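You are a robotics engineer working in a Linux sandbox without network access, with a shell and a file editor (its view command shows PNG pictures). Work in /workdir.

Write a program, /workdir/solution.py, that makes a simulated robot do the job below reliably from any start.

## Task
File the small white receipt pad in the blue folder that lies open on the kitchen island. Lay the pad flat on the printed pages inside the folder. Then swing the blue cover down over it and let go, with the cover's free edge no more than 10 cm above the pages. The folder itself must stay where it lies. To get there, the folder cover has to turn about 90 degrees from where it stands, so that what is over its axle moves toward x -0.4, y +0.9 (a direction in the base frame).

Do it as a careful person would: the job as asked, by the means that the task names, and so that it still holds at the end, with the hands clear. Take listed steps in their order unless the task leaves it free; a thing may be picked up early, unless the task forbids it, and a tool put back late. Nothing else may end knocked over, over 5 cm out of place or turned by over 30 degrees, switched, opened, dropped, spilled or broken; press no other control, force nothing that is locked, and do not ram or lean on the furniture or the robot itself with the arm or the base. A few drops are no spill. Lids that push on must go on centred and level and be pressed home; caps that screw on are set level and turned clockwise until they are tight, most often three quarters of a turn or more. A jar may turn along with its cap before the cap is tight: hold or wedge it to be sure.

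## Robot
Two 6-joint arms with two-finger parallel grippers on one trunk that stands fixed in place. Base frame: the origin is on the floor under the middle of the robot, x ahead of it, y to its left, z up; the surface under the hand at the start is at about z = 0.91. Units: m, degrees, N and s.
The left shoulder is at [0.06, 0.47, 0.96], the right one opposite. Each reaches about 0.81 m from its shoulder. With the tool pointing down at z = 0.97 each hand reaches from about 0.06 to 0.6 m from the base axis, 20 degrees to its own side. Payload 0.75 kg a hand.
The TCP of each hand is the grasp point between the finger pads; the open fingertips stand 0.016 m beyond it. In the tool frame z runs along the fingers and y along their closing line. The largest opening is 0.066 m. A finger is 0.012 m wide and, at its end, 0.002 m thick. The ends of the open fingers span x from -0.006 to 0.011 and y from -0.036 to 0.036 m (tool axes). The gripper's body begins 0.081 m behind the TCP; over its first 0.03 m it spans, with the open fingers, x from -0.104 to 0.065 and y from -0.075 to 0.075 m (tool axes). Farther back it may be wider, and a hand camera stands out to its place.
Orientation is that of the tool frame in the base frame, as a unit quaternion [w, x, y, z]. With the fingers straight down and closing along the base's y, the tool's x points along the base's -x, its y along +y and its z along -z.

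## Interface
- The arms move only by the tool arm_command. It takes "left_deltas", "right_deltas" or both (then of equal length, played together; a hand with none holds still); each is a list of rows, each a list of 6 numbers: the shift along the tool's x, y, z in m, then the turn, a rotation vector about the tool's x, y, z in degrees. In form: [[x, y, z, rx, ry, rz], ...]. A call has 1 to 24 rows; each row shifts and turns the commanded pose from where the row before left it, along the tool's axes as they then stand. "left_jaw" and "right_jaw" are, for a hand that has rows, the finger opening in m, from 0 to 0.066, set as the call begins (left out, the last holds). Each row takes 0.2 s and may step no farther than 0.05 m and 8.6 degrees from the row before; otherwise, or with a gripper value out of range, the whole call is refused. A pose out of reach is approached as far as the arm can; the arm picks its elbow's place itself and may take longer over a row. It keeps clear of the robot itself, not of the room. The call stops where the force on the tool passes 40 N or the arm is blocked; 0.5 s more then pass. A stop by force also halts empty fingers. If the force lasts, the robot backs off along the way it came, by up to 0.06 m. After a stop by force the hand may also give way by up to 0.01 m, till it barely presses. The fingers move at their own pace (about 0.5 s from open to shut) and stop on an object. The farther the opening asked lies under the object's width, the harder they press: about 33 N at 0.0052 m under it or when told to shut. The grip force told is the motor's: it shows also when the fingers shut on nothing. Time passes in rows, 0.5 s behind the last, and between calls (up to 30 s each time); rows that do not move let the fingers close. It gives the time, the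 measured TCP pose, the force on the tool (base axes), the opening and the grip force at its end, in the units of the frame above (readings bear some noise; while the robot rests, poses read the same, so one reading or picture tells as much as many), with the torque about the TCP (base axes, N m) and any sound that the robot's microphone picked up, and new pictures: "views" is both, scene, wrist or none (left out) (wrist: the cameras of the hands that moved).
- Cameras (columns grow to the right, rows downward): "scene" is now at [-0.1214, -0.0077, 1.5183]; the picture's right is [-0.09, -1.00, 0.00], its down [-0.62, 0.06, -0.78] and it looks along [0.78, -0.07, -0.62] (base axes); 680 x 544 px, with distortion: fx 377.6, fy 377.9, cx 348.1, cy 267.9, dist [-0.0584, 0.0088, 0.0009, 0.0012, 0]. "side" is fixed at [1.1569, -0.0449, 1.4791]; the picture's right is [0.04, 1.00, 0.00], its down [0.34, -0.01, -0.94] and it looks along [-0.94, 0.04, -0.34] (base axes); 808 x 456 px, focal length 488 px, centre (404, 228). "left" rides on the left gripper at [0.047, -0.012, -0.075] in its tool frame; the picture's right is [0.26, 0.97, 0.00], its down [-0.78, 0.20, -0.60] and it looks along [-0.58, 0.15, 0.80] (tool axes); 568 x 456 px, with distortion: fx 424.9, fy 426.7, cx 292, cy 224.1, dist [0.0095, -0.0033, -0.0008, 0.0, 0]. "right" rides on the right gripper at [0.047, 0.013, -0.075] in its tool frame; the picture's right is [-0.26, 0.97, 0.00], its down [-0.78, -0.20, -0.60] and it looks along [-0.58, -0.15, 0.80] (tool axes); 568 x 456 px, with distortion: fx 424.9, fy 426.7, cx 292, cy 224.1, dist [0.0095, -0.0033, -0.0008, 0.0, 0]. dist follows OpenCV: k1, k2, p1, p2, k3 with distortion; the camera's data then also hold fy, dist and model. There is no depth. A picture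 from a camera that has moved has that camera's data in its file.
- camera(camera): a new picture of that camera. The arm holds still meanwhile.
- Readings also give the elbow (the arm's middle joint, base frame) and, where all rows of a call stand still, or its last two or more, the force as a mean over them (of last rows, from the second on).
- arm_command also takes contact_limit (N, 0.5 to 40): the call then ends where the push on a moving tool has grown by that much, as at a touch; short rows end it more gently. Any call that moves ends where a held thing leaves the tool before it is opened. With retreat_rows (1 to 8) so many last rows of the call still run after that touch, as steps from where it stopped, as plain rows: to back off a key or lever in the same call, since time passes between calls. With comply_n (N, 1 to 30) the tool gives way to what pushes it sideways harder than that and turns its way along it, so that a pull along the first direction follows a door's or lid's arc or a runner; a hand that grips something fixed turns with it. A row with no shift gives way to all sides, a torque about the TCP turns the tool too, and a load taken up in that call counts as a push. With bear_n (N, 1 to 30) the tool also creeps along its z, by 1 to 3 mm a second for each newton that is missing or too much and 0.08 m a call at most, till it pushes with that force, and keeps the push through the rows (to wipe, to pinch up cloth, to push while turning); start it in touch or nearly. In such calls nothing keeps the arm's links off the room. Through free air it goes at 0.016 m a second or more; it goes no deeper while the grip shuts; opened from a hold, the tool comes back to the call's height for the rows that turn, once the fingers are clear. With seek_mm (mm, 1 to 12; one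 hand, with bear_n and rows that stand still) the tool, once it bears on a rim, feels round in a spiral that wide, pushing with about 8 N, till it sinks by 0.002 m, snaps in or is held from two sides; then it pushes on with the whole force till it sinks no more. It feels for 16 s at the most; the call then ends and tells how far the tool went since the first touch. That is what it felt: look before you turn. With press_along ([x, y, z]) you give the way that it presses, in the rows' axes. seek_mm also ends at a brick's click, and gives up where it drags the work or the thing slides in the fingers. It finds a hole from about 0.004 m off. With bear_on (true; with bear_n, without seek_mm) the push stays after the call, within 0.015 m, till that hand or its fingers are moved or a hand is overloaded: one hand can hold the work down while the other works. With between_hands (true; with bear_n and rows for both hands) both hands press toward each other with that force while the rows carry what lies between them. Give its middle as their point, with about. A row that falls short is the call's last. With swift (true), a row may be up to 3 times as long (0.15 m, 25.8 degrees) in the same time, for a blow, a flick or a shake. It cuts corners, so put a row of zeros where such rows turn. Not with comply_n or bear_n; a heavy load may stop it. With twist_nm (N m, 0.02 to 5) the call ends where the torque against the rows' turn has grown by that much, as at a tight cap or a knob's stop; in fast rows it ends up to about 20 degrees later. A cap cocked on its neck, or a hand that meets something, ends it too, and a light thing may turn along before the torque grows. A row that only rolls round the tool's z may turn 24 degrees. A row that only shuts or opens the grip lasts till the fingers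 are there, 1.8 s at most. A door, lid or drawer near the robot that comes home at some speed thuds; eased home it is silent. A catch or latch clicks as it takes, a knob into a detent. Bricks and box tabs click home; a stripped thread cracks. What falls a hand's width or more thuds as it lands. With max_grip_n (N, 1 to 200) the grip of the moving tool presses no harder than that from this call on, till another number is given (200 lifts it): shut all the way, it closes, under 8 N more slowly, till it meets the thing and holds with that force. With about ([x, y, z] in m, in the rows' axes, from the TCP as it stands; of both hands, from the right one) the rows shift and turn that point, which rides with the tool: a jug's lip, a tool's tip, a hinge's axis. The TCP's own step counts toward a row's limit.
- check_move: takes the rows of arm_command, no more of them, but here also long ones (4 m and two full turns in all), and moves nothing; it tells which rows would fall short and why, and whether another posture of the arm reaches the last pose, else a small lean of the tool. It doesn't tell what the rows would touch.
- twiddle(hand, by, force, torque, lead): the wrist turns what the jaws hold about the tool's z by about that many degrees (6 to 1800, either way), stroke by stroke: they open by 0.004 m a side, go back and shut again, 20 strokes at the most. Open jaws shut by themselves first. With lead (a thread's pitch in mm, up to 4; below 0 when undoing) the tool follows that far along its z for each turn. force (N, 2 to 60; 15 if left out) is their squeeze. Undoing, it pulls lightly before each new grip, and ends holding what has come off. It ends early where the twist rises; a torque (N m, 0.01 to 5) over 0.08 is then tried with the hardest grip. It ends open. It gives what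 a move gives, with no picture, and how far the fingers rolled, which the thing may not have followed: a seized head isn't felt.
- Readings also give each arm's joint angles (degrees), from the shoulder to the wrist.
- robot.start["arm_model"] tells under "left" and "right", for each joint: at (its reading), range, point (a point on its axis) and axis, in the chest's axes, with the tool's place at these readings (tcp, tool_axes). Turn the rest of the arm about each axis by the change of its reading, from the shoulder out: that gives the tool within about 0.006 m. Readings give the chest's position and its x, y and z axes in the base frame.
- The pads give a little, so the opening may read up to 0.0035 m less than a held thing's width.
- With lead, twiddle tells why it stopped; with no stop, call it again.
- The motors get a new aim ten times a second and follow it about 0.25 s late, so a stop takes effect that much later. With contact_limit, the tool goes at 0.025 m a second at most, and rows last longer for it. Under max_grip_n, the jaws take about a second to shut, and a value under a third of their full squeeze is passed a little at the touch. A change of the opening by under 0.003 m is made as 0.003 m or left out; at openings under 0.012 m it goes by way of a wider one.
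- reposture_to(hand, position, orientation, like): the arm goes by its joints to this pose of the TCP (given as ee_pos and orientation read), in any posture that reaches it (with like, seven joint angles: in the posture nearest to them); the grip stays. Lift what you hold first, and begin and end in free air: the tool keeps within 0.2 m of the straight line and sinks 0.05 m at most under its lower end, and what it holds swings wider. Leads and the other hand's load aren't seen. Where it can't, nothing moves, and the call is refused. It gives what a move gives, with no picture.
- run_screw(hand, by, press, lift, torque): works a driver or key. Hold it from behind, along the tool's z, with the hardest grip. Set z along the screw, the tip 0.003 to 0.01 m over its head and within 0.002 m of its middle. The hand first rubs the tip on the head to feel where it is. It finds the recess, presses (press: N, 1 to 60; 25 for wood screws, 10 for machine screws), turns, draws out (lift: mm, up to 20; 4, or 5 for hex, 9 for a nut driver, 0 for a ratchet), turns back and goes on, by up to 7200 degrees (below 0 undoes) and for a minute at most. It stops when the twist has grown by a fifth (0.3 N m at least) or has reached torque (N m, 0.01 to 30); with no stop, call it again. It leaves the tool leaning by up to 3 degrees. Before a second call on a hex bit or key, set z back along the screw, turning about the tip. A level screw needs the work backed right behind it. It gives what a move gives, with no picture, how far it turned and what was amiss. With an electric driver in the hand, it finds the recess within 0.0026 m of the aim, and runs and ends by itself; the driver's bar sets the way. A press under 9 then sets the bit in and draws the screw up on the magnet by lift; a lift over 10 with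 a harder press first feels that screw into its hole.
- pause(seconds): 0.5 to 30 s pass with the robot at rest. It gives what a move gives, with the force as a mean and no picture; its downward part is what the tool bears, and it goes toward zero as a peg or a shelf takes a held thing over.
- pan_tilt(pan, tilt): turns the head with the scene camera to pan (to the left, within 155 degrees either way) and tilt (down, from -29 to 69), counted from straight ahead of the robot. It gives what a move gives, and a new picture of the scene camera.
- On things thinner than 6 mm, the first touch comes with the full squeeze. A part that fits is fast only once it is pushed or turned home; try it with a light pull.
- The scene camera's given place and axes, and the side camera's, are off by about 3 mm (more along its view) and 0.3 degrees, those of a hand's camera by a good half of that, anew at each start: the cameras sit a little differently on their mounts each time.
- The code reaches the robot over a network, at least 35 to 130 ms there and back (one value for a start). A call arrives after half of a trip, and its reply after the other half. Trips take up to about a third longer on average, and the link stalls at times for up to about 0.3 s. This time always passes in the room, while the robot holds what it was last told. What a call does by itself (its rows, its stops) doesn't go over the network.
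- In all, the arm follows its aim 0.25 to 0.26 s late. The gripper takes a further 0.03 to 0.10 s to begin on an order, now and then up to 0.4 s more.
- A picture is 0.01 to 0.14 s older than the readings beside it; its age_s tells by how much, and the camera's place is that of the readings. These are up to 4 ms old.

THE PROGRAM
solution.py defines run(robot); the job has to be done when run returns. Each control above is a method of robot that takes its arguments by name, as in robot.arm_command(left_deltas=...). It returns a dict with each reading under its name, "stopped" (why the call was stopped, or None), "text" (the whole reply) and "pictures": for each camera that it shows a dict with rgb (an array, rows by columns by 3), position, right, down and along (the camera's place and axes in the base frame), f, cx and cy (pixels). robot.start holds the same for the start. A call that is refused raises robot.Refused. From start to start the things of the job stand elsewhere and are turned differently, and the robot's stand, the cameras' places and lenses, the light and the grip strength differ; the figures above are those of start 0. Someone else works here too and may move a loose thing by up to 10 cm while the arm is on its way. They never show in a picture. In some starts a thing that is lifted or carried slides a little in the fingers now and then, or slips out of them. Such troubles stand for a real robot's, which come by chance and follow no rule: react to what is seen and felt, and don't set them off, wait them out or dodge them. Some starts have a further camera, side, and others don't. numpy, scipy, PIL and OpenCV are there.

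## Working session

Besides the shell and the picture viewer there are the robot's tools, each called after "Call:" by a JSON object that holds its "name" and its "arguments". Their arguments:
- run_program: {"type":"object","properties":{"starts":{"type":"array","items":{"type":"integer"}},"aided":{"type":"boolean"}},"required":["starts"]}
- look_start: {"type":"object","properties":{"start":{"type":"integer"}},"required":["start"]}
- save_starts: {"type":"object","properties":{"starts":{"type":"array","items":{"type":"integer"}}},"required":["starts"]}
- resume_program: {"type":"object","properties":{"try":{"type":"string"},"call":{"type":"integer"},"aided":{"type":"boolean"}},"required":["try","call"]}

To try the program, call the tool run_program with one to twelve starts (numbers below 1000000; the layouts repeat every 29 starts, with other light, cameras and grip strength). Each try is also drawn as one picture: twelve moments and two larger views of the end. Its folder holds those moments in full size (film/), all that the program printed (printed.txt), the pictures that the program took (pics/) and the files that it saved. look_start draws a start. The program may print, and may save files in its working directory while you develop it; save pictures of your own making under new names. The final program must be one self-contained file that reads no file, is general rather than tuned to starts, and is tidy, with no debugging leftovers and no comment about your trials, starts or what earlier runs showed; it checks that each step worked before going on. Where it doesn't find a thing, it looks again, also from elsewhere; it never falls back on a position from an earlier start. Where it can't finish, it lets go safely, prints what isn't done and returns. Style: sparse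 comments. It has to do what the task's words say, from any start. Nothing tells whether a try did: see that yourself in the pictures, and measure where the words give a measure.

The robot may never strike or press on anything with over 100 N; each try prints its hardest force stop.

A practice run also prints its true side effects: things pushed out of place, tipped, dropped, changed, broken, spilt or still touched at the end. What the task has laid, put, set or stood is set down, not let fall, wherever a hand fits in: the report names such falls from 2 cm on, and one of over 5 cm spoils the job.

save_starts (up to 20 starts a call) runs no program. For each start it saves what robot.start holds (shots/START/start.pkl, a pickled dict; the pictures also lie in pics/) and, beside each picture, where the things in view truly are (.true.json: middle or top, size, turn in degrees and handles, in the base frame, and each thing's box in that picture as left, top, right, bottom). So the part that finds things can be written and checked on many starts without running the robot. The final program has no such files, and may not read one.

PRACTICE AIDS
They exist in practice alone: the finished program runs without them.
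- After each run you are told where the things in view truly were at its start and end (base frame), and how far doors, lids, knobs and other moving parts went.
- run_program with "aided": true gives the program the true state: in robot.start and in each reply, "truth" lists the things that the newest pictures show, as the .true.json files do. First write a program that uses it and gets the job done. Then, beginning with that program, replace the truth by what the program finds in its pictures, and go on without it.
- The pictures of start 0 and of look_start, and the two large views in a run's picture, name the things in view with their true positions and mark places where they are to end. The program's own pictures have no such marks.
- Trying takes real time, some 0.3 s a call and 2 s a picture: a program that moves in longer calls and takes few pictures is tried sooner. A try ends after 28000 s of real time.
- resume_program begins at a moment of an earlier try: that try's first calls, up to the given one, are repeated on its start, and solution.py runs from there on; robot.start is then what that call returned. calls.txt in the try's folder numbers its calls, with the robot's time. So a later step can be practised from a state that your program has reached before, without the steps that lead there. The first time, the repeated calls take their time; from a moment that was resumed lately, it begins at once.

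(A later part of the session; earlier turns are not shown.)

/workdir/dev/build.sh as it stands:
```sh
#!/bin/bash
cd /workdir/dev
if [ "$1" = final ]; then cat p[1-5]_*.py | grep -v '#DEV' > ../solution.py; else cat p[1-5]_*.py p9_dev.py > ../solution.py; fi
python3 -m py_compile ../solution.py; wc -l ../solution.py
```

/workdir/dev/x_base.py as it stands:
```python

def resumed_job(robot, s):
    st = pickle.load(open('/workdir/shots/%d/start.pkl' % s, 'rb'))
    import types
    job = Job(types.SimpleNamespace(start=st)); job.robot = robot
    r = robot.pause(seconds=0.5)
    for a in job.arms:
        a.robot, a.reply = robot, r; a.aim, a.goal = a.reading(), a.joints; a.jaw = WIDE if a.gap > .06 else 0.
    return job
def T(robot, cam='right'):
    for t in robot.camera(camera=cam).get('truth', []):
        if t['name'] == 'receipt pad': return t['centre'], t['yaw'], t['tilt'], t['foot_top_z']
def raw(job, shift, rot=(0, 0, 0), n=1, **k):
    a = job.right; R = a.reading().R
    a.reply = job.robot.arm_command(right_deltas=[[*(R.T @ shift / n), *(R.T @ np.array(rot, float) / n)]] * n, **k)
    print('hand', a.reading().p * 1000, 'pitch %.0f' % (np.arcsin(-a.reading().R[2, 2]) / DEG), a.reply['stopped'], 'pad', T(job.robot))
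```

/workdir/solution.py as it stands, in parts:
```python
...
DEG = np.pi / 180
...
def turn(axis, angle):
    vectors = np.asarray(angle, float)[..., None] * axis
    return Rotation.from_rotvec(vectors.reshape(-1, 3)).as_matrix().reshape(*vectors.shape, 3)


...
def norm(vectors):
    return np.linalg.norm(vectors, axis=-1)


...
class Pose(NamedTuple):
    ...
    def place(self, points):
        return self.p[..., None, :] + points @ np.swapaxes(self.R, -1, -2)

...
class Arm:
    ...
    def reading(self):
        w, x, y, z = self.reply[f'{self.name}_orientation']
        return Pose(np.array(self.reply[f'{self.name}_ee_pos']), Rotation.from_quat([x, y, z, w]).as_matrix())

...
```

Call:
{"name": "run_program", "arguments": {"starts": [36,12,23], "aided": true}}

```text
start 36: the program ran to its end; ended at 158 s after 90 calls; force stops 0; side effects: none; picture: runs/018_start36/film.png
truly, at the start (base frame, m): receipt pad middle [0.549, -0.232, 0.914], turned -126.0 degrees; blue folder middle [0.589, 0.176, 0.923], turned 2.0 degrees; folder cover middle [0.405, 0.17, 1.092], turned to 100.0 degrees (shut 0.0, open 170.0)
truly, at the end (base frame, m): receipt pad middle [0.551, 0.083, 0.94], turned -65.0 degrees; blue folder middle [0.589, 0.176, 0.923], turned 2.0 degrees; folder cover middle [0.405, 0.17, 1.092], turned to 100.0 degrees (shut 0.0, open 170.0)
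truly, parts that move: folder cover turns from 0 (shut) to 170 (open) degrees: 100 at the start, 100 to 100 on the way, 100 at the end; island tool top drawer slides from 0 (shut) to 368 (open) mm: 0 at the start, 0 to 0 on the way, 0 at the end; island pill drawer slides from 0 (shut) to 368 (open) mm: 0 at the start, 0 to 0 on the way, 0 at the end; Sunday lid turns from 0 (shut) to 125 (open) degrees: -0 at the start, -0 to -0 on the way, -0 at the end; Saturday lid turns from 0 (shut) to 125 (open) degrees: -0 at the start, -0 to -0 on the way, -0 at the end; Friday lid turns from 0 (shut) to 125 (open) degrees: -0 at the start, -0 to -0 on the way, -0 at the end; Thursday lid turns from 0 (shut) to 125 (open) degrees: -0 at the start, -0 to -0 on the way, -0 at the end; Wednesday lid turns from 0 (shut) to 125 (open) degrees: -0 at the start, -0 to -0 on the way, -0 at the end
Not done: lay the pad on the pages and shut the cover (the pad lies too far out on the pages).

start 12: the program ran to its end; ended at 240 s after 152 calls; force stops 0; side effects: none; picture: runs/018_start12/film.png
truly, at the start (base frame, m): receipt pad middle [0.351, -0.195, 0.914], turned 126.0 degrees; blue folder middle [0.352, 0.09, 0.923], turned 78.0 degrees; folder cover middle [0.314, -0.09, 1.092], turned to 100.0 degrees (shut 0.0, open 170.0); chestnut middle [0.568, -0.431, 0.924], turned -90.0 degrees; hickory nut middle [0.567, -0.386, 0.924], turned -90.0 degrees; nut dish middle [0.59, -0.408, 0.922], turned -90.0 degrees; dish cloth middle [0.603, 0.498, 0.913], its own corners [[0.514, 0.591, 0.913], [0.509, 0.414, 0.913], [0.686, 0.407, 0.913], [0.692, 0.584, 0.913]], 100% lying open; walnut middle [0.613, -0.43, 0.929], turned -90.0 degrees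; black walnut middle [0.612, -0.385, 0.931], turned -90.0 degrees; blood orange half middle [0.57, 0.677, 0.939], turned -90.0 degrees; Monday lid middle [0.561, 0.25, 0.934], turned to -0.0 degrees (shut 0.0, open 125.0); island preserves drawer middle [0.418, 0.392, 0.771], slid to 0.0 (shut 0.0, open 0.368); island tool top drawer middle [0.418, -0.578, 0.771], slid to 0.0 (shut 0.0, open 0.368); Tuesday lid middle [0.561, 0.224, 0.934], turned to -0.0 degrees (shut 0.0, open 125.0); Wednesday lid middle [0.561, 0.198, 0.934], turned to -0.0 degrees (shut 0.0, open 125.0); lid middle [0.68, 0.32, 0.983], turned -90.0 degrees
truly, at the end (base frame, m): receipt pad middle [0.364, 0.102, 0.94], turned 131.0 degrees; blue folder middle [0.352, 0.09, 0.923], turned 78.0 degrees; folder cover middle [0.352, 0.089, 0.959], turned to 7.4 degrees (shut 0.0, open 170.0); chestnut middle [0.568, -0.431, 0.924], turned -90.0 degrees; hickory nut middle [0.567, -0.386, 0.924], turned -90.0 degrees; nut dish middle [0.59, -0.408, 0.922], turned -90.0 degrees; walnut middle [0.613, -0.43, 0.929], turned -90.0 degrees; dish cloth middle [0.603, 0.498, 0.913], its own corners [[0.514, 0.591, 0.913], [0.509, 0.414, 0.913], [0.686, 0.407, 0.913], [0.692, 0.584, 0.913]], 100% lying open; black walnut middle [0.612, -0.385, 0.931], turned -90.0 degrees; blood orange half middle [0.57, 0.677, 0.939], turned -90.0 degrees; Monday lid middle [0.561, 0.25, 0.934], turned to -0.0 degrees (shut 0.0, open 125.0); island preserves drawer middle [0.418, 0.392, 0.771], slid to 0.0 (shut 0.0, open 0.368); island tool top drawer middle [0.418, -0.578, 0.771], slid to 0.0 (shut 0.0, open 0.368); Tuesday lid middle [0.561, 0.224, 0.934], turned to -0.0 degrees (shut 0.0, open 125.0); Wednesday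 lid middle [0.561, 0.198, 0.934], turned to -0.0 degrees (shut 0.0, open 125.0); lid middle [0.68, 0.32, 0.983], turned -90.0 degrees
truly, parts that move: folder cover turns from 0 (shut) to 170 (open) degrees: 100 at the start, 7.4 to 100 on the way, 7.4 at the end; Monday lid turns from 0 (shut) to 125 (open) degrees: -0 at the start, -0 to -0 on the way, -0 at the end; island preserves drawer slides from 0 (shut) to 368 (open) mm: 0 at the start, 0 to 0 on the way, 0 at the end; island tool top drawer slides from 0 (shut) to 368 (open) mm: 0 at the start, 0 to 0 on the way, 0 at the end; Tuesday lid turns from 0 (shut) to 125 (open) degrees: -0 at the start, -0 to -0 on the way, -0 at the end; Wednesday lid turns from 0 (shut) to 125 (open) degrees: -0 at the start, -0 to -0 on the way, -0 at the end; island pill drawer slides from 0 (shut) to 368 (open) mm: 0 at the start, 0 to 0 on the way, 0 at the end; Sunday lid turns from 0 (shut) to 125 (open) degrees: -0 at the start, -0 to -0 on the way, -0 at the end
Done: the pad is filed, and the free edge of the cover is 4 cm above the pages.

start 23: the program ran to its end; ended at 225 s after 133 calls; force stops 2, the hardest at 40 N; side effects: none; picture: runs/018_start23/film.png
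truly, at the start (base frame, m): receipt pad middle [0.438, -0.167, 0.914], turned -83.0 degrees; blue folder middle [0.34, 0.13, 0.923], turned 70.0 degrees; folder cover middle [0.277, -0.042, 1.092], turned to 100.0 degrees (shut 0.0, open 170.0); Monday lid middle [0.561, 0.35, 0.934], turned to -0.0 degrees (shut 0.0, open 125.0); Tuesday lid middle [0.561, 0.324, 0.934], turned to -0.0 degrees (shut 0.0, open 125.0); chestnut middle [0.568, -0.331, 0.924], turned -90.0 degrees; Wednesday lid middle [0.561, 0.298, 0.934], turned to -0.0 degrees (shut 0.0, open 125.0); Thursday lid middle [0.561, 0.272, 0.934], turned to -0.0 degrees (shut 0.0, open 125.0); hickory nut middle [0.567, -0.286, 0.924], turned -90.0 degrees; island tool top drawer middle [0.418, -0.478, 0.771], slid to 0.0 (shut 0.0, open 0.368); island preserves drawer middle [0.418, 0.492, 0.771], slid to 0.0 (shut 0.0, open 0.368); weekly pill box middle [0.562, 0.272, 0.921], turned -90.0 degrees; dish cloth middle [0.603, 0.598, 0.913], its own corners [[0.514, 0.691, 0.913], [0.509, 0.514, 0.913], [0.686, 0.507, 0.913], [0.692, 0.684, 0.913]], 100% lying open; Friday lid middle [0.561, 0.246, 0.934], turned to -0.0 degrees (shut 0.0, open 125.0); nut dish middle [0.59, -0.308, 0.922], turned -90.0 degrees; walnut middle [0.613, -0.33, 0.929], turned -90.0 degrees
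truly, at the end (base frame, m): receipt pad middle [0.323, 0.121, 0.94], turned -74.0 degrees; blue folder middle [0.34, 0.13, 0.923], turned 70.0 degrees; folder cover middle [0.339, 0.128, 0.965], turned to 9.7 degrees (shut 0.0, open 170.0); Monday lid middle [0.561, 0.35, 0.934], turned to -0.0 degrees (shut 0.0, open 125.0); Tuesday lid middle [0.561, 0.324, 0.934], turned to -0.0 degrees (shut 0.0, open 125.0); chestnut middle [0.568, -0.331, 0.924], turned -90.0 degrees; Wednesday lid middle [0.561, 0.298, 0.934], turned to -0.0 degrees (shut 0.0, open 125.0); Thursday lid middle [0.561, 0.272, 0.934], turned to -0.0 degrees (shut 0.0, open 125.0); island tool top drawer middle [0.418, -0.478, 0.771], slid to 0.0 (shut 0.0, open 0.368); hickory nut middle [0.567, -0.286, 0.924], turned -90.0 degrees; island preserves drawer middle [0.418, 0.492, 0.771], slid to 0.0 (shut 0.0, open 0.368); weekly pill box middle [0.562, 0.272, 0.921], turned -90.0 degrees; dish cloth middle [0.603, 0.598, 0.913], its own corners [[0.514, 0.691, 0.913], [0.509, 0.514, 0.913], [0.686, 0.507, 0.913], [0.692, 0.684, 0.913]], 100% lying open; nut dish middle [0.59, -0.308, 0.922], turned -90.0 degrees; Friday lid middle [0.561, 0.246, 0.934], turned to -0.0 degrees (shut 0.0, open 125.0); walnut middle [0.613, -0.33, 0.929], turned -90.0 degrees
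truly, parts that move: folder cover turns from 0 (shut) to 170 (open) degrees: 100 at the start, 9.7 to 100 on the way, 9.7 at the end; Monday lid turns from 0 (shut) to 125 (open) degrees: -0 at the start, -0 to -0 on the way, -0 at the end; Tuesday lid turns from 0 (shut) to 125 (open) degrees: -0 at the start, -0 to -0 on the way, -0 at the end; Wednesday lid turns from 0 (shut) to 125 (open) degrees: -0 at the start, -0 to -0 on the way, -0 at the end; Thursday lid turns from 0 (shut) to 125 (open) degrees: -0 at the start, -0 to -0 on the way, -0 at the end; island tool top drawer slides from 0 (shut) to 368 (open) mm: 0 at the start, 0 to 0 on the way, 0 at the end; island preserves drawer slides from 0 (shut) to 368 (open) mm: 0 at the start, 0 to 0 on the way, 0 at the end; Friday lid turns from 0 (shut) to 125 (open) degrees: -0 at the start, -0 to -0 on the way, -0 at the end
Done: the pad is filed, and the free edge of the cover is 5 cm above the pages.
```

```bash
cd /workdir/runs && for r in 018_start36 018_start12 018_start23; do echo == $r; grep -B2 -E '^shut TRUE' $r/log.txt | cut -c1-150 | tail -2; grep -E '^(roll|lifted|carried|rest|open|low|out)' $r/log.txt | tail -7| cut -c1-170; done; grep -n -B3 -A3 STOP 018_start23/log.txt | cut -c1-260; grep -v '^  view' 018_start36/log.txt | tail -42 | cut -c1-200
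```

```text
== 018_start36
    . 83.90 r [ 418 -235  919] err [2 0 1] lag 1 F 11 gap 7.90  
shut TRUE [0.486, -0.235, 0.916] yaw -126.0 tilt 1 z [0.91, 0.922]
roll 1.57 spot [ 480.6 -236.8  918. ] 5.55
lifted [ 457.2 -237.   981.2] TRUE [0.525, -0.235, 0.973] yaw -126.0 tilt 7 z [0.959, 0.986]
carried [ 546.1   78.2 1029.5] TRUE [0.574, 0.128, 0.996] yaw -62.0 tilt 29 z [0.955, 1.036]
rest [ 553.7   91.5 1010.1] TRUE [0.582, 0.142, 0.977] yaw -62.0 tilt 29 z [0.938, 1.017]
open TRUE [0.579, 0.138, 0.962] yaw -64.0 tilt 18 z [0.936, 0.989]
low TRUE [0.575, 0.13, 0.948] yaw -66.0 tilt 6 z [0.936, 0.959]
out TRUE [0.561, 0.105, 0.943] yaw -67.0 tilt 3 z [0.936, 0.951]
== 018_start12
    . 123.90 r [ 176 -168  926] err [ 4 -2 -1] lag 5 F 5 gap 8.40  
shut TRUE [0.238, -0.173, 0.92] yaw 122.0 tilt 5 z [0.91, 0.93]
roll -1.57 spot [ 237.  -167.6  918. ] 2.66
lifted [ 217.3 -170.2  985.6] TRUE [0.277, -0.176, 0.971] yaw 121.0 tilt 13 z [0.951, 0.992]
carried [ 304.1   86.  1034.5] TRUE [0.358, 0.09, 1.006] yaw 129.0 tilt 27 z [0.968, 1.044]
rest [ 317.7   87.1 1008.3] TRUE [0.372, 0.091, 0.979] yaw 129.0 tilt 28 z [0.941, 1.018]
open TRUE [0.369, 0.091, 0.962] yaw 132.0 tilt 20 z [0.936, 0.987]
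low TRUE [0.36, 0.091, 0.951] yaw 131.0 tilt 11 z [0.936, 0.966]
out TRUE [0.331, 0.085, 0.948] yaw 132.0 tilt 8 z [0.936, 0.96]
== 018_start23
    . 131.70 r [ 179 -219  925] err [ 2 -2  1] lag 2 F 10 gap 8.20  
shut TRUE [0.235, -0.224, 0.919] yaw -83.0 tilt 5 z [0.91, 0.928]
roll -1.57 spot [ 233.1 -220.3  918. ] 4.32
lifted [ 220.8 -223.5  986.1] TRUE [0.275, -0.228, 0.974] yaw -83.0 tilt 13 z [0.957, 0.991]
carried [ 277.7  117.6 1023. ] TRUE [0.328, 0.121, 0.996] yaw -73.0 tilt 28 z [0.962, 1.029]
rest [291.7 119.1 999.3] TRUE [0.342, 0.123, 0.972] yaw -73.0 tilt 28 z [0.938, 1.005]
open TRUE [0.336, 0.122, 0.956] yaw -73.0 tilt 15 z [0.936, 0.975]
low TRUE [0.326, 0.121, 0.949] yaw -74.0 tilt 9 z [0.936, 0.963]
out TRUE [0.323, 0.121, 0.94] yaw -74.0 tilt 0 z [0.936, 0.944]
121-    . 168.10 r [254 113 982] err [  1   1 -11] lag 33 F 9 gap 66.00  
122-out TRUE [0.323, 0.121, 0.94] yaw -74.0 tilt 0 z [0.936, 0.944]
123-    . 169.70 r [ 231  109 1022] err [  2   1 -10] lag 19 F 21 gap 66.00  
124:    . 172.30 r [ 217  114 1042] err [ -82  586 -112] lag 347 F 22 gap 66.00 ASTRAY STOP stops so far: 1, the hardest at 40 N stopped in row 4 (right hand): the force on the tool passed its limit at 40 N (the readings are from after the stop); the commanded
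125:    . 174.20 r [ 213  111 1047] err [ -86  583 -107] lag 311 F 29 gap 66.00 ASTRAY STOP stops so far: 2, the hardest at 40 N stopped in row 4 (right hand): the force on the tool passed its limit at 40 N (the readings are from after the stop); the commanded
126-    . 179.50 r [ 239  -83 1317] err [-59 386 163] lag 7 F 23 gap 66.00   stops so far: 2, the hardest at 40 N
127-    . 183.20 r [ 298 -470 1151] err [-1 -4 -6] lag 8 F 14 gap 66.00   stops so far: 2, the hardest at 40 N
128-  view 13
    . 79.20 r [ 385 -236  920] err [ 1 -1  1] lag 2 F 11 gap 55.40  
    . 80.80 r [ 405 -235  920] err [ 1 -1  1] lag 2 F 12 gap 55.40  
    . 82.20 r [ 417 -235  919] err [ 2 -1  1] lag 2 F 12 gap 55.40  
    . 83.90 r [ 418 -235  919] err [2 0 1] lag 1 F 11 gap 7.90  
shut TRUE [0.486, -0.235, 0.916] yaw -126.0 tilt 1 z [0.91, 0.922]
    . 87.00 r [ 457 -236  981] err [ 0 -1 -3] lag 16 F 10 gap 7.20  
lifted [ 457.2 -237.   981.2] TRUE [0.525, -0.235, 0.973] yaw -126.0 tilt 7 z [0.959, 0.986]
    . 93.80 r [ 548 -111 1037] err [   0 -189  -11] lag 5 F 19 gap 7.20  
    . 99.30 r [ 546   78 1029] err [  1   0 -10] lag 6 F 12 gap 7.20  
carried [ 546.1   78.2 1029.5] TRUE [0.574, 0.128, 0.996] yaw -62.0 tilt 29 z [0.955, 1.036]
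    . 101.20 r [ 548   85 1025] err [ 1  1 -6] lag 9 F 32 gap 7.20  
    . 102.80 r [ 550   87 1012] err [ 0  1 -7] lag 4 F 5 gap 7.20  
    . 104.20 r [ 553   91 1010] err [ 1  1 -6] lag 10 F 32 gap 7.20  
rest [ 553.7   91.5 1010.1] TRUE [0.582, 0.142, 0.977] yaw -62.0 tilt 29 z [0.938, 1.017]
    . 105.70 r [ 552   92 1010] err [ 0  2 -6] lag 9 F 32 gap 20.20  
    . 107.10 r [ 553   92 1010] err [ 0  2 -6] lag 9 F 32 gap 35.30  
    . 108.50 r [ 553   92 1011] err [ 0  2 -5] lag 9 F 32 gap 50.40  
    . 109.90 r [ 553   92 1011] err [ 0  2 -5] lag 9 F 23 gap 66.10  
open TRUE [0.579, 0.138, 0.962] yaw -64.0 tilt 18 z [0.936, 0.989]
    . 112.80 r [547  85 989] err [ -1   2 -15] lag 39 F 38 gap 66.10  
    . 114.30 r [546  78 989] err [ -1   1 -16] lag 39 F 14 gap 66.10  
    . 115.70 r [544  76 983] err [  0   2 -16] lag 39 F 37 gap 66.10  
low TRUE [0.575, 0.13, 0.948] yaw -66.0 tilt 6 z [0.936, 0.959]
    . 117.40 r [539  65 994] err [ 1  1 -5] lag 8 F 32 gap 66.10  
    . 119.20 r [531  56 972] err [  0   1 -15] lag 36 F 37 gap 66.10  
out TRUE [0.561, 0.105, 0.943] yaw -67.0 tilt 3 z [0.936, 0.951]
    . 121.10 r [ 520   35 1019] err [  1   1 -13] lag 34 F 34 gap 66.10  
    . 125.90 r [ 294 -470 1156] err [ 2  3 -2] lag 6 F 14 gap 66.10  
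pad scene 0.23 0.18 [717.2  -9.4 918. ] 76.09
TRUE [0.551, 0.083, 0.94] yaw -65.0 tilt 0 z [0.936, 0.944]
    . 131.90 l [ 579  200 1104] err [-1  1  0] lag 4 F 21 gap 66.10  
no sight
pad hand 0.49 0.77 [555.6  72.6 944. ] 26.11
pad scene 0.23 0.18 [717.   -9.3 918. ] 76.22
    . 137.80 l [ 557  160 1146] err [1 0 0] lag 3 F 25 gap 66.10  
sight left [ 0.2 -2.2 -5. ] [ 1.2  0.4 -2.2]
pad hand 0.45 0.74 [547.4  83.  944. ] 24.19
    . 145.50 r [ 513   27 1097] err [ 0  1 -4] lag 7 F 23 gap 66.10  
sight right [ 3.8 -6.6  2.5] [1.6 1.1 0.1]
pad hand 0.13 0.78 [548.2  84.2 944. ] 24.88
    . 152.90 l [ 299  469 1155] err [ 2  0 -1] lag 5 F 13 gap 66.10  
    . 157.70 r [ 295 -471 1155] err [ 1  2 -1] lag 5 F 14 gap 66.10  
```

```bash
cd /workdir/runs && grep -E ' 1(0[89]|1[0-9])\.[0-9]' 018_start36/calls.txt | cut -c1-90; grep -B1 -E '^low' 018_start12/log.txt | cut -c1-100; grep -E ' 1(5[0-9]|6[0-9])\.[0-9]' 018_start12/calls.txt | cut -c1-70; ls 018_start23/film 018_start23/pics | tr '\n' ' '
```

```text
65 108.5 s arm_command
66 109.9 s arm_command
67 110.0 s camera
68 112.8 s arm_command
69 114.3 s arm_command
70 115.7 s arm_command
71 115.8 s camera
72 117.4 s arm_command
73 119.2 s arm_command
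74 119.3 s camera
    . 154.20 r [304  87 986] err [ 2  2 -5] lag 8 F 27 gap 66.00  
low TRUE [0.36, 0.091, 0.951] yaw 131.0 tilt 11 z [0.936, 0.966]
99 150.7 s arm_command
100 152.5 s arm_command
101 154.2 s arm_command
102 154.3 s camera
103 155.8 s arm_command
104 157.1 s arm_command
105 157.2 s camera
106 158.9 s arm_command
107 163.2 s arm_command
108 166.6 s arm_command
109 166.6 s camera
110 168.2 s camera
018_start23/film: 00_0s.png 01_21s.png 02_38s.png 03_65s.png 04_82s.png 05_101s.png 06_122s.png 07_135s.png 08_153s.png 09_183s.png 10_208s.png 11_225s.png  018_start23/pics: 000_left.json 000_left.png 000_right.json 000_right.png 000_scene.json 000_scene.png 000_side.json 000_side.png 002_right.json 002_right.png 006_right.json 006_right.png 011_right.json 011_right.png 012_scene.json 012_scene.png 013_scene.json 013_scene.png 016_right.json 016_right.png 022_scene.json 022_scene.png 025_scene.json 025_scene.png 026_scene.json 026_scene.png 031_right.json 031_right.png 037_scene.json 037_scene.png 050_scene.json 050_scene.png 051_scene.json 051_scene.png 056_right.json 056_right.png 062_scene.json 062_scene.png 075_scene.json 075_scene.png 076_scene.json 076_scene.png 081_right.json 081_right.png 087_right.json 087_right.png 092_scene.json 092_scene.png 096_right.json 096_right.png 099_scene.json 099_scene.png 101_scene.json 101_scene.png 102_scene.json 102_scene.png 107_scene.json 107_scene.png 111_scene.json 111_scene.png 116_scene.json 116_scene.png 120_scene.json 120_scene.png 123_scene.json 123_scene.png 130_scene.json 130_scene.png 131_scene.json 131_scene.png 134_left.json 134_left.png 137_left.json 137_left.png 140_scene.json 140_scene.png 143_scene.json 143_scene.png 146_scene.json 146_scene.png 148_scene.json 148_scene.png 151_scene.json 151_scene.png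 
```

```bash
cd /workdir/dev && ./build.sh && cat x_base.py >> ../solution.py && cat >> ../solution.py <<'EOF'
def run(robot):
    job = resumed_job(robot, 36); a = job.right
    R = a.reading().R; s = np.sign(R[2, 1])   # +y up -> lower finger at -y
    print('pitch', np.arcsin(-R[2,2])/DEG, 's', s, T(robot))
    low = [0, -s * 0.033, 0.010]
    # roll so that +x (camera) goes up or down
    sgn = np.sign((R @ turn(Z, 0.3))[2, 0] - R[2, 0]) * -1
    for k in range(6):
        a.reply = robot.arm_command(right_deltas=[[0, 0, 0, 0, 0, float(sgn * 5)]] * 3, about=low)
        p = a.reading(); print(15 * (k + 1), 'tip', p.place(np.array([low]))[0] * 1000, a.reply['stopped'], T(robot))
EOF
```

```text
1212 ../solution.py
```

Call:
{"name": "resume_program", "arguments": {"try": "018_start36", "call": 70, "aided": true}}

```text
start 36: the program ran to its end; ended at 125 s after 14 calls; force stops 0; side effects: blue folder cover is still touched; picture: runs/019_start36/film.png
truly, at the start (base frame, m): receipt pad middle [0.549, -0.232, 0.914], turned -126.0 degrees; blue folder middle [0.589, 0.176, 0.923], turned 2.0 degrees; folder cover middle [0.405, 0.17, 1.092], turned to 100.0 degrees (shut 0.0, open 170.0)
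truly, at the end (base frame, m): receipt pad middle [0.572, 0.134, 0.94], turned -70.0 degrees; blue folder middle [0.589, 0.176, 0.923], turned 2.0 degrees; folder cover middle [0.373, 0.169, 1.082], turned to 112.6 degrees (shut 0.0, open 170.0); dose cup middle [0.81, 0.08, 0.93], turned -90.0 degrees; Sunday lid middle [0.811, 0.152, 0.934], turned to -0.0 degrees (shut 0.0, open 125.0); Saturday lid middle [0.811, 0.178, 0.934], turned to -0.0 degrees (shut 0.0, open 125.0); Friday lid middle [0.811, 0.204, 0.934], turned to -0.0 degrees (shut 0.0, open 125.0); island pill drawer middle [0.668, -0.142, 0.771], slid to 0.0 (shut 0.0, open 0.368); Thursday lid middle [0.811, 0.23, 0.934], turned to -0.0 degrees (shut 0.0, open 125.0); weekly pill box middle [0.812, 0.23, 0.921], turned -90.0 degrees; tablet saucer middle [0.82, -0.065, 0.915], turned -90.0 degrees; tablet middle [0.835, -0.044, 0.917], turned -90.0 degrees; Wednesday lid middle [0.811, 0.256, 0.934], turned to -0.0 degrees (shut 0.0, open 125.0); tablet middle [0.82, -0.091, 0.917], turned -90.0 degrees; island preserves drawer middle [0.668, 0.342, 0.771], slid to 0.0 (shut 0.0, open 0.368); Tuesday lid middle [0.811, 0.282, 0.934], turned to -0.0 degrees (shut 0.0, open 125.0)
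truly, parts that move: folder cover turns from 0 (shut) to 170 (open) degrees: 100 at the start, 100 to 112.6 on the way, 112.6 at the end; island tool top drawer slides from 0 (shut) to 368 (open) mm: 0 at the start, 0 to 0 on the way, 0 at the end; island pill drawer slides from 0 (shut) to 368 (open) mm: 0 at the start, 0 to 0 on the way, 0 at the end; Sunday lid turns from 0 (shut) to 125 (open) degrees: -0 at the start, -0 to -0 on the way, -0 at the end; Saturday lid turns from 0 (shut) to 125 (open) degrees: -0 at the start, -0 to -0 on the way, -0 at the end; Friday lid turns from 0 (shut) to 125 (open) degrees: -0 at the start, -0 to -0 on the way, -0 at the end; Thursday lid turns from 0 (shut) to 125 (open) degrees: -0 at the start, -0 to -0 on the way, -0 at the end; Wednesday lid turns from 0 (shut) to 125 (open) degrees: -0 at the start, -0 to -0 on the way, -0 at the end
pitch 34.26013146279308 s 1.0 ([0.575, 0.13, 0.948], -66.0, 6, [0.936, 0.959])
15 tip [547.7  62.2 956.4] None ([0.575, 0.129, 0.948], -65.0, 10, [0.936, 0.96])
30 tip [547.9  62.  956.5] None ([0.575, 0.129, 0.948], -65.0, 10, [0.936, 0.96])
45 tip [548.   61.7 957.9] None ([0.572, 0.134, 0.94], -70.0, 0, [0.936, 0.944])
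60 tip [547.5  61.2 958.2] None ([0.572, 0.134, 0.94], -70.0, 0, [0.936, 0.944])
75 tip [548.4  61.4 960. ] None ([0.572, 0.134, 0.94], -70.0, 0, [0.936, 0.944])
90 tip [548.6  61.6 961. ] None ([0.572, 0.134, 0.94], -70.0, 0, [0.936, 0.944])
```

```bash
cd /workdir/runs && for r in 012_start23 015_start36; do t=$(grep -B1 -E '^low' $r/log.txt | head -1 | awk '{print $2}' | sed 's/0$//'); echo $r $t; grep " $t s" $r/calls.txt; done
```

```text
012_start23 150.0
93 150.0 s arm_command
015_start36 116.2
72 116.2 s arm_command
```

Call:
{"name": "resume_program", "arguments": {"try": "018_start12", "call": 101, "aided": true}}

```text
start 12: the program ran to its end; ended at 163 s after 14 calls; force stops 0; side effects: blue folder is still touched; receipt pad is still touched; picture: runs/020_start12/film.png
truly, at the start (base frame, m): receipt pad middle [0.351, -0.195, 0.914], turned 126.0 degrees; blue folder middle [0.352, 0.09, 0.923], turned 78.0 degrees; folder cover middle [0.314, -0.09, 1.092], turned to 100.0 degrees (shut 0.0, open 170.0); chestnut middle [0.568, -0.431, 0.924], turned -90.0 degrees; hickory nut middle [0.567, -0.386, 0.924], turned -90.0 degrees; nut dish middle [0.59, -0.408, 0.922], turned -90.0 degrees; dish cloth middle [0.603, 0.498, 0.913], its own corners [[0.514, 0.591, 0.913], [0.509, 0.414, 0.913], [0.686, 0.407, 0.913], [0.692, 0.584, 0.913]], 100% lying open; walnut middle [0.613, -0.43, 0.929], turned -90.0 degrees; black walnut middle [0.612, -0.385, 0.931], turned -90.0 degrees; blood orange half middle [0.57, 0.677, 0.939], turned -90.0 degrees; Monday lid middle [0.561, 0.25, 0.934], turned to -0.0 degrees (shut 0.0, open 125.0); island preserves drawer middle [0.418, 0.392, 0.771], slid to 0.0 (shut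 0.0, open 0.368); island tool top drawer middle [0.418, -0.578, 0.771], slid to 0.0 (shut 0.0, open 0.368); Tuesday lid middle [0.561, 0.224, 0.934], turned to -0.0 degrees (shut 0.0, open 125.0); Wednesday lid middle [0.561, 0.198, 0.934], turned to -0.0 degrees (shut 0.0, open 125.0); lid middle [0.68, 0.32, 0.983], turned -90.0 degrees
truly, at the end (base frame, m): receipt pad middle [0.373, 0.088, 0.947], turned 133.0 degrees; blue folder middle [0.352, 0.09, 0.923], turned 78.0 degrees; folder cover middle [0.314, -0.09, 1.092], turned to 100.0 degrees (shut 0.0, open 170.0); island pill drawer middle [0.418, -0.092, 0.771], slid to 0.0 (shut 0.0, open 0.368); dose cup middle [0.56, 0.022, 0.93], turned -90.0 degrees; Sunday lid middle [0.561, 0.094, 0.934], turned to -0.0 degrees (shut 0.0, open 125.0); Saturday lid middle [0.561, 0.12, 0.934], turned to -0.0 degrees (shut 0.0, open 125.0); Friday lid middle [0.561, 0.146, 0.934], turned to -0.0 degrees (shut 0.0, open 125.0); Thursday lid middle [0.561, 0.172, 0.934], turned to -0.0 degrees (shut 0.0, open 125.0); weekly pill box middle [0.562, 0.172, 0.921], turned -90.0 degrees; tablet middle [0.555, -0.102, 0.917], turned -90.0 degrees; Wednesday lid middle [0.561, 0.198, 0.934], turned to -0.0 degrees (shut 0.0, open 125.0); tablet middle [0.545, -0.131, 0.917], turned -90.0 degrees; Tuesday lid middle [0.561, 0.224, 0.934], turned to -0.0 degrees (shut 0.0, open 125.0); tablet saucer middle [0.57, -0.123, 0.915], turned -90.0 degrees; Monday lid middle [0.561, 0.25, 0.934], turned to -0.0 degrees (shut 0.0, open 125.0)
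truly, parts that move: folder cover turns from 0 (shut) to 170 (open) degrees: 100 at the start, 100 to 100 on the way, 100 at the end; Monday lid turns from 0 (shut) to 125 (open) degrees: -0 at the start, -0 to -0 on the way, -0 at the end; island preserves drawer slides from 0 (shut) to 368 (open) mm: 0 at the start, 0 to 0 on the way, 0 at the end; island tool top drawer slides from 0 (shut) to 368 (open) mm: 0 at the start, 0 to 0 on the way, 0 at the end; Tuesday lid turns from 0 (shut) to 125 (open) degrees: -0 at the start, -0 to -0 on the way, -0 at the end; Wednesday lid turns from 0 (shut) to 125 (open) degrees: -0 at the start, -0 to -0 on the way, -0 at the end; island pill drawer slides from 0 (shut) to 368 (open) mm: 0 at the start, 0 to 0 on the way, 0 at the end; Sunday lid turns from 0 (shut) to 125 (open) degrees: -0 at the start, -0 to -0 on the way, -0 at the end
pitch 37.775134027009486 s -1.0 ([0.36, 0.091, 0.951], 131.0, 11, [0.936, 0.966])
15 tip [288.4  88.2 947.5] None ([0.36, 0.091, 0.945], 130.0, 5, [0.936, 0.954])
30 tip [289.6  87.8 948.8] None ([0.363, 0.091, 0.946], 130.0, 6, [0.936, 0.957])
45 tip [290.7  87.6 949.9] None ([0.366, 0.09, 0.946], 131.0, 6, [0.936, 0.957])
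60 tip [291.4  86.7 950.7] None ([0.369, 0.089, 0.947], 132.0, 6, [0.936, 0.958])
75 tip [292.4  87.6 951.1] None ([0.371, 0.089, 0.947], 132.0, 6, [0.936, 0.958])
90 tip [292.8  86.8 950.9] None ([0.373, 0.088, 0.947], 133.0, 5, [0.936, 0.957])
```

```bash
cd /workdir/dev && ./build.sh && cat x_base.py >> ../solution.py && cat >> ../solution.py <<'EOF'
def run(robot):
    job = resumed_job(robot, 36); a = job.right
    R = a.reading().R; s = np.sign(R[2, 1])   # +y up -> lower finger at -y
    print('pitch', np.arcsin(-R[2,2])/DEG, 's', s, T(robot))
    low = [0, -s * 0.033, 0.010]
    sgn = np.sign((R @ turn(Z, 0.3))[2, 0] - R[2, 0]) * -1
    for k in range(1):
        a.reply = robot.arm_command(right_deltas=[[0, 0, 0, 0, 0, float(sgn * 5)]] * 9, about=low)
        p = a.reading(); print('tip', p.place(np.array([low]))[0] * 1000, a.reply['stopped'], T(robot))
    back = -R[:, 2] * [1, 1, 0]; back /= norm(back)
    for k in range(4): raw(job, back * 0.01, n=2)
EOF
```

```text
1212 ../solution.py
```

Call:
{"name": "resume_program", "arguments": {"try": "018_start12", "call": 101, "aided": true}}

```text
start 12: the program ran to its end; ended at 162 s after 12 calls; force stops 0; side effects: blue folder is still touched; picture: runs/021_start12/film.png
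truly, at the start (base frame, m): receipt pad middle [0.351, -0.195, 0.914], turned 126.0 degrees; blue folder middle [0.352, 0.09, 0.923], turned 78.0 degrees; folder cover middle [0.314, -0.09, 1.092], turned to 100.0 degrees (shut 0.0, open 170.0); chestnut middle [0.568, -0.431, 0.924], turned -90.0 degrees; hickory nut middle [0.567, -0.386, 0.924], turned -90.0 degrees; nut dish middle [0.59, -0.408, 0.922], turned -90.0 degrees; dish cloth middle [0.603, 0.498, 0.913], its own corners [[0.514, 0.591, 0.913], [0.509, 0.414, 0.913], [0.686, 0.407, 0.913], [0.692, 0.584, 0.913]], 100% lying open; walnut middle [0.613, -0.43, 0.929], turned -90.0 degrees; black walnut middle [0.612, -0.385, 0.931], turned -90.0 degrees; blood orange half middle [0.57, 0.677, 0.939], turned -90.0 degrees; Monday lid middle [0.561, 0.25, 0.934], turned to -0.0 degrees (shut 0.0, open 125.0); island preserves drawer middle [0.418, 0.392, 0.771], slid to 0.0 (shut 0.0, open 0.368); island tool top drawer middle [0.418, -0.578, 0.771], slid to 0.0 (shut 0.0, open 0.368); Tuesday lid middle [0.561, 0.224, 0.934], turned to -0.0 degrees (shut 0.0, open 125.0); Wednesday lid middle [0.561, 0.198, 0.934], turned to -0.0 degrees (shut 0.0, open 125.0); lid middle [0.68, 0.32, 0.983], turned -90.0 degrees
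truly, at the end (base frame, m): receipt pad middle [0.369, 0.092, 0.94], turned 130.0 degrees; blue folder middle [0.352, 0.09, 0.923], turned 78.0 degrees; folder cover middle [0.314, -0.09, 1.092], turned to 100.0 degrees (shut 0.0, open 170.0); island pill drawer middle [0.418, -0.092, 0.771], slid to 0.0 (shut 0.0, open 0.368); dose cup middle [0.56, 0.022, 0.93], turned -90.0 degrees; Sunday lid middle [0.561, 0.094, 0.934], turned to -0.0 degrees (shut 0.0, open 125.0); Saturday lid middle [0.561, 0.12, 0.934], turned to -0.0 degrees (shut 0.0, open 125.0); Friday lid middle [0.561, 0.146, 0.934], turned to -0.0 degrees (shut 0.0, open 125.0); Thursday lid middle [0.561, 0.172, 0.934], turned to -0.0 degrees (shut 0.0, open 125.0); weekly pill box middle [0.562, 0.172, 0.921], turned -90.0 degrees; Wednesday lid middle [0.561, 0.198, 0.934], turned to -0.0 degrees (shut 0.0, open 125.0); tablet middle [0.555, -0.102, 0.917], turned -90.0 degrees; tablet middle [0.545, -0.131, 0.917], turned -90.0 degrees; Tuesday lid middle [0.561, 0.224, 0.934], turned to -0.0 degrees (shut 0.0, open 125.0); Monday lid middle [0.561, 0.25, 0.934], turned to -0.0 degrees (shut 0.0, open 125.0); tablet saucer middle [0.57, -0.123, 0.915], turned -90.0 degrees
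truly, parts that move: folder cover turns from 0 (shut) to 170 (open) degrees: 100 at the start, 100 to 100 on the way, 100 at the end; Monday lid turns from 0 (shut) to 125 (open) degrees: -0 at the start, -0 to -0 on the way, -0 at the end; island preserves drawer slides from 0 (shut) to 368 (open) mm: 0 at the start, 0 to 0 on the way, 0 at the end; island tool top drawer slides from 0 (shut) to 368 (open) mm: 0 at the start, 0 to 0 on the way, 0 at the end; Tuesday lid turns from 0 (shut) to 125 (open) degrees: -0 at the start, -0 to -0 on the way, -0 at the end; Wednesday lid turns from 0 (shut) to 125 (open) degrees: -0 at the start, -0 to -0 on the way, -0 at the end; Sunday lid turns from 0 (shut) to 125 (open) degrees: -0 at the start, -0 to -0 on the way, -0 at the end; Saturday lid turns from 0 (shut) to 125 (open) degrees: -0 at the start, -0 to -0 on the way, -0 at the end
pitch 37.775134027009486 s -1.0 ([0.36, 0.091, 0.951], 131.0, 11, [0.936, 0.966])
tip [290.4  87.5 949.9] None ([0.368, 0.09, 0.946], 131.0, 5, [0.936, 0.955])
hand [295.1  67.1 976.1] pitch 38 None pad ([0.369, 0.092, 0.94], 130.0, 0, [0.936, 0.944])
hand [284.6  65.1 976.2] pitch 38 None pad ([0.369, 0.092, 0.94], 130.0, 0, [0.936, 0.944])
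hand [275.1  62.2 976.3] pitch 38 None pad ([0.369, 0.092, 0.94], 130.0, 0, [0.936, 0.944])
hand [265.2  62.2 976.3] pitch 38 None pad ([0.369, 0.092, 0.94], 130.0, 0, [0.936, 0.944])
```

Call:
{"name": "resume_program", "arguments": {"try": "012_start23", "call": 93, "aided": true}}

```text
start 23: the program ran to its end; ended at 158 s after 12 calls; force stops 0; side effects: blue folder is still touched; picture: runs/022_start23/film.png
truly, at the start (base frame, m): receipt pad middle [0.438, -0.167, 0.914], turned -83.0 degrees; blue folder middle [0.34, 0.13, 0.923], turned 70.0 degrees; folder cover middle [0.277, -0.042, 1.092], turned to 100.0 degrees (shut 0.0, open 170.0); Monday lid middle [0.561, 0.35, 0.934], turned to -0.0 degrees (shut 0.0, open 125.0); Tuesday lid middle [0.561, 0.324, 0.934], turned to -0.0 degrees (shut 0.0, open 125.0); chestnut middle [0.568, -0.331, 0.924], turned -90.0 degrees; Wednesday lid middle [0.561, 0.298, 0.934], turned to -0.0 degrees (shut 0.0, open 125.0); Thursday lid middle [0.561, 0.272, 0.934], turned to -0.0 degrees (shut 0.0, open 125.0); hickory nut middle [0.567, -0.286, 0.924], turned -90.0 degrees; island tool top drawer middle [0.418, -0.478, 0.771], slid to 0.0 (shut 0.0, open 0.368); island preserves drawer middle [0.418, 0.492, 0.771], slid to 0.0 (shut 0.0, open 0.368); weekly pill box middle [0.562, 0.272, 0.921], turned -90.0 degrees; dish cloth middle [0.603, 0.598, 0.913], its own corners [[0.514, 0.691, 0.913], [0.509, 0.514, 0.913], [0.686, 0.507, 0.913], [0.692, 0.684, 0.913]], 100% lying open; Friday lid middle [0.561, 0.246, 0.934], turned to -0.0 degrees (shut 0.0, open 125.0); nut dish middle [0.59, -0.308, 0.922], turned -90.0 degrees; walnut middle [0.613, -0.33, 0.929], turned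 -90.0 degrees
truly, at the end (base frame, m): receipt pad middle [0.328, 0.123, 0.94], turned -77.0 degrees; blue folder middle [0.34, 0.13, 0.923], turned 70.0 degrees; folder cover middle [0.277, -0.043, 1.092], turned to 100.0 degrees (shut 0.0, open 170.0); island pill drawer middle [0.418, 0.007, 0.771], slid to 0.0 (shut 0.0, open 0.368); dose cup middle [0.56, 0.122, 0.93], turned -90.0 degrees; tablet middle [0.555, -0.002, 0.917], turned -90.0 degrees; tablet middle [0.545, -0.031, 0.917], turned -90.0 degrees; Sunday lid middle [0.561, 0.194, 0.934], turned to -0.0 degrees (shut 0.0, open 125.0); Saturday lid middle [0.561, 0.22, 0.934], turned to -0.0 degrees (shut 0.0, open 125.0); tablet saucer middle [0.57, -0.023, 0.915], turned -90.0 degrees; Friday lid middle [0.561, 0.246, 0.934], turned to -0.0 degrees (shut 0.0, open 125.0); tablet middle [0.585, -0.002, 0.917], turned -90.0 degrees; tablet middle [0.57, -0.049, 0.917], turned -90.0 degrees; Monday lid middle [0.561, 0.35, 0.934], turned to -0.0 degrees (shut 0.0, open 125.0); Thursday lid middle [0.561, 0.272, 0.934], turned to -0.0 degrees (shut 0.0, open 125.0); weekly pill box middle [0.562, 0.272, 0.921], turned -90.0 degrees
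truly, parts that move: folder cover turns from 0 (shut) to 170 (open) degrees: 100 at the start, 100 to 100 on the way, 100 at the end; Monday lid turns from 0 (shut) to 125 (open) degrees: -0 at the start, -0 to -0 on the way, -0 at the end; Tuesday lid turns from 0 (shut) to 125 (open) degrees: -0 at the start, -0 to -0 on the way, -0 at the end; Wednesday lid turns from 0 (shut) to 125 (open) degrees: -0 at the start, -0 to -0 on the way, -0 at the end; Thursday lid turns from 0 (shut) to 125 (open) degrees: -0 at the start, -0 to -0 on the way, -0 at the end; island tool top drawer slides from 0 (shut) to 368 (open) mm: 0 at the start, 0 to 0 on the way, 0 at the end; island preserves drawer slides from 0 (shut) to 368 (open) mm: 0 at the start, 0 to 0 on the way, 0 at the end; Friday lid turns from 0 (shut) to 125 (open) degrees: -0 at the start, -0 to -0 on the way, -0 at the end
pitch 34.589736095474514 s -1.0 ([0.321, 0.121, 0.948], -75.0, 8, [0.936, 0.961])
tip [269.5 119.6 950.4] None ([0.326, 0.122, 0.949], -76.0, 9, [0.936, 0.962])
hand [272.7  96.6 975.7] pitch 35 None pad ([0.327, 0.122, 0.946], -76.0, 5, [0.936, 0.955])
hand [261.2  96.  975.6] pitch 35 None pad ([0.328, 0.123, 0.94], -77.0, 0, [0.936, 0.944])
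hand [251.9  94.  975.9] pitch 34 None pad ([0.328, 0.123, 0.94], -77.0, 0, [0.936, 0.944])
hand [241.6  91.7 975.9] pitch 34 None pad ([0.328, 0.123, 0.94], -77.0, 0, [0.936, 0.944])
```

```bash
cd /workdir && sed -i 's/ - R\[2, 0\]) \* -1/ - R[2, 0])/' solution.py && tail -8 solution.py | head -3
```

```text
    print('pitch', np.arcsin(-R[2,2])/DEG, 's', s, T(robot))
    low = [0, -s * 0.033, 0.010]
    sgn = np.sign((R @ turn(Z, 0.3))[2, 0] - R[2, 0])
```

Call:
{"name": "resume_program", "arguments": {"try": "015_start36", "call": 72, "aided": true}}

```text
start 36: the program ran to its end; ended at 125 s after 12 calls; force stops 0; side effects: receipt pad is still touched; receipt pad doesn't lie flat; picture: runs/023_start36/film.png
truly, at the start (base frame, m): receipt pad middle [0.549, -0.232, 0.914], turned -126.0 degrees; blue folder middle [0.589, 0.176, 0.923], turned 2.0 degrees; folder cover middle [0.405, 0.17, 1.092], turned to 100.0 degrees (shut 0.0, open 170.0)
truly, at the end (base frame, m): receipt pad middle [0.553, 0.078, 0.951], turned -64.0 degrees; blue folder middle [0.589, 0.176, 0.923], turned 2.0 degrees; folder cover middle [0.405, 0.17, 1.092], turned to 100.0 degrees (shut 0.0, open 170.0); dose cup middle [0.81, 0.08, 0.93], turned -90.0 degrees; island pill drawer middle [0.668, -0.142, 0.771], slid to 0.0 (shut 0.0, open 0.368); tablet saucer middle [0.82, -0.065, 0.915], turned -90.0 degrees; tablet middle [0.82, -0.091, 0.917], turned -90.0 degrees; tablet middle [0.835, -0.044, 0.917], turned -90.0 degrees; Sunday lid middle [0.811, 0.152, 0.934], turned to -0.0 degrees (shut 0.0, open 125.0); Saturday lid middle [0.811, 0.178, 0.934], turned to -0.0 degrees (shut 0.0, open 125.0); tablet middle [0.845, -0.073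, 0.917], turned -90.0 degrees; Friday lid middle [0.811, 0.204, 0.934], turned to -0.0 degrees (shut 0.0, open 125.0); Thursday lid middle [0.811, 0.23, 0.934], turned to -0.0 degrees (shut 0.0, open 125.0); weekly pill box middle [0.812, 0.23, 0.921], turned -90.0 degrees; Wednesday lid middle [0.811, 0.256, 0.934], turned to -0.0 degrees (shut 0.0, open 125.0); Tuesday lid middle [0.811, 0.282, 0.934], turned to -0.0 degrees (shut 0.0, open 125.0)
truly, parts that move: folder cover turns from 0 (shut) to 170 (open) degrees: 100 at the start, 100 to 100 on the way, 100 at the end; Sunday lid turns from 0 (shut) to 125 (open) degrees: -0 at the start, -0 to -0 on the way, -0 at the end; Saturday lid turns from 0 (shut) to 125 (open) degrees: -0 at the start, -0 to -0 on the way, -0 at the end; Friday lid turns from 0 (shut) to 125 (open) degrees: -0 at the start, -0 to -0 on the way, -0 at the end; island pill drawer slides from 0 (shut) to 368 (open) mm: 0 at the start, 0 to 0 on the way, 0 at the end; Thursday lid turns from 0 (shut) to 125 (open) degrees: -0 at the start, -0 to -0 on the way, -0 at the end; Wednesday lid turns from 0 (shut) to 125 (open) degrees: -0 at the start, -0 to -0 on the way, -0 at the end; Tuesday lid turns from 0 (shut) to 125 (open) degrees: -0 at the start, -0 to -0 on the way, -0 at the end
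pitch 34.12456763355391 s 1.0 ([0.569, 0.106, 0.949], -66.0, 7, [0.936, 0.962])
tip [544.5  48.8 964.9] None ([0.572, 0.108, 0.956], -67.0, 15, [0.936, 0.976])
hand [562.6  31.8 979.1] pitch 34 None pad ([0.569, 0.102, 0.949], -66.0, 9, [0.936, 0.963])
hand [558.   22.8 980.7] pitch 34 None pad ([0.564, 0.094, 0.95], -65.0, 10, [0.936, 0.964])
hand [553.3  14.1 980.9] pitch 34 None pad ([0.558, 0.086, 0.95], -65.0, 10, [0.936, 0.965])
hand [548.8   5.9 981.5] pitch 34 None pad ([0.553, 0.078, 0.951], -64.0, 10, [0.936, 0.966])
```

Call:
{"name": "resume_program", "arguments": {"try": "012_start23", "call": 93, "aided": true}}

```text
start 23: the program ran to its end; ended at 158 s after 12 calls; force stops 0; side effects: blue folder is still touched; picture: runs/024_start23/film.png
truly, at the start (base frame, m): receipt pad middle [0.438, -0.167, 0.914], turned -83.0 degrees; blue folder middle [0.34, 0.13, 0.923], turned 70.0 degrees; folder cover middle [0.277, -0.042, 1.092], turned to 100.0 degrees (shut 0.0, open 170.0); Monday lid middle [0.561, 0.35, 0.934], turned to -0.0 degrees (shut 0.0, open 125.0); Tuesday lid middle [0.561, 0.324, 0.934], turned to -0.0 degrees (shut 0.0, open 125.0); chestnut middle [0.568, -0.331, 0.924], turned -90.0 degrees; Wednesday lid middle [0.561, 0.298, 0.934], turned to -0.0 degrees (shut 0.0, open 125.0); Thursday lid middle [0.561, 0.272, 0.934], turned to -0.0 degrees (shut 0.0, open 125.0); hickory nut middle [0.567, -0.286, 0.924], turned -90.0 degrees; island tool top drawer middle [0.418, -0.478, 0.771], slid to 0.0 (shut 0.0, open 0.368); island preserves drawer middle [0.418, 0.492, 0.771], slid to 0.0 (shut 0.0, open 0.368); weekly pill box middle [0.562, 0.272, 0.921], turned -90.0 degrees; dish cloth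 middle [0.603, 0.598, 0.913], its own corners [[0.514, 0.691, 0.913], [0.509, 0.514, 0.913], [0.686, 0.507, 0.913], [0.692, 0.684, 0.913]], 100% lying open; Friday lid middle [0.561, 0.246, 0.934], turned to -0.0 degrees (shut 0.0, open 125.0); nut dish middle [0.59, -0.308, 0.922], turned -90.0 degrees; walnut middle [0.613, -0.33, 0.929], turned -90.0 degrees
truly, at the end (base frame, m): receipt pad middle [0.325, 0.124, 0.94], turned -77.0 degrees; blue folder middle [0.34, 0.13, 0.923], turned 70.0 degrees; folder cover middle [0.277, -0.043, 1.092], turned to 100.0 degrees (shut 0.0, open 170.0); island pill drawer middle [0.418, 0.007, 0.771], slid to 0.0 (shut 0.0, open 0.368); dose cup middle [0.56, 0.122, 0.93], turned -90.0 degrees; Sunday lid middle [0.561, 0.194, 0.934], turned to -0.0 degrees (shut 0.0, open 125.0); Saturday lid middle [0.561, 0.22, 0.934], turned to -0.0 degrees (shut 0.0, open 125.0); Friday lid middle [0.561, 0.246, 0.934], turned to -0.0 degrees (shut 0.0, open 125.0); tablet middle [0.555, -0.002, 0.917], turned -90.0 degrees; Thursday lid middle [0.561, 0.272, 0.934], turned to -0.0 degrees (shut 0.0, open 125.0); tablet middle [0.545, -0.031, 0.917], turned -90.0 degrees; weekly pill box middle [0.562, 0.272, 0.921], turned -90.0 degrees; Monday lid middle [0.561, 0.35, 0.934], turned to -0.0 degrees (shut 0.0, open 125.0); Wednesday lid middle [0.561, 0.298, 0.934], turned to -0.0 degrees (shut 0.0, open 125.0); Tuesday lid middle [0.561, 0.324, 0.934], turned to -0.0 degrees (shut 0.0, open 125.0); tablet saucer middle [0.57, -0.023, 0.915], turned -90.0 degrees
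truly, parts that move: folder cover turns from 0 (shut) to 170 (open) degrees: 100 at the start, 100 to 100 on the way, 100 at the end; Monday lid turns from 0 (shut) to 125 (open) degrees: -0 at the start, -0 to -0 on the way, -0 at the end; Tuesday lid turns from 0 (shut) to 125 (open) degrees: -0 at the start, -0 to -0 on the way, -0 at the end; Wednesday lid turns from 0 (shut) to 125 (open) degrees: -0 at the start, -0 to -0 on the way, -0 at the end; Thursday lid turns from 0 (shut) to 125 (open) degrees: -0 at the start, -0 to -0 on the way, -0 at the end; island tool top drawer slides from 0 (shut) to 368 (open) mm: 0 at the start, 0 to 0 on the way, 0 at the end; island preserves drawer slides from 0 (shut) to 368 (open) mm: 0 at the start, 0 to 0 on the way, 0 at the end; Friday lid turns from 0 (shut) to 125 (open) degrees: -0 at the start, -0 to -0 on the way, -0 at the end
pitch 34.589736095474514 s -1.0 ([0.321, 0.121, 0.948], -75.0, 8, [0.936, 0.961])
tip [269.  119.1 963.9] None ([0.326, 0.124, 0.957], -77.0, 16, [0.936, 0.978])
hand [263.  141.7 970.6] pitch 35 None pad ([0.323, 0.124, 0.947], -77.0, 7, [0.936, 0.958])
hand [251.  141.4 970.5] pitch 34 None pad ([0.325, 0.124, 0.94], -77.0, 0, [0.936, 0.944])
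hand [241.9 139.4 970.8] pitch 34 None pad ([0.325, 0.124, 0.94], -77.0, 0, [0.936, 0.944])
hand [231.5 138.6 970.8] pitch 35 None pad ([0.325, 0.124, 0.94], -77.0, 0, [0.936, 0.944])
```

```bash
cd /workdir && sed -i 's/float(sgn \* 5)\]\] \* 9/float(sgn * 5)]] * 14/' solution.py && tail -5 solution.py | head -3
```

```text
    for k in range(1):
        a.reply = robot.arm_command(right_deltas=[[0, 0, 0, 0, 0, float(sgn * 5)]] * 14, about=low)
        p = a.reading(); print('tip', p.place(np.array([low]))[0] * 1000, a.reply['stopped'], T(robot))
```

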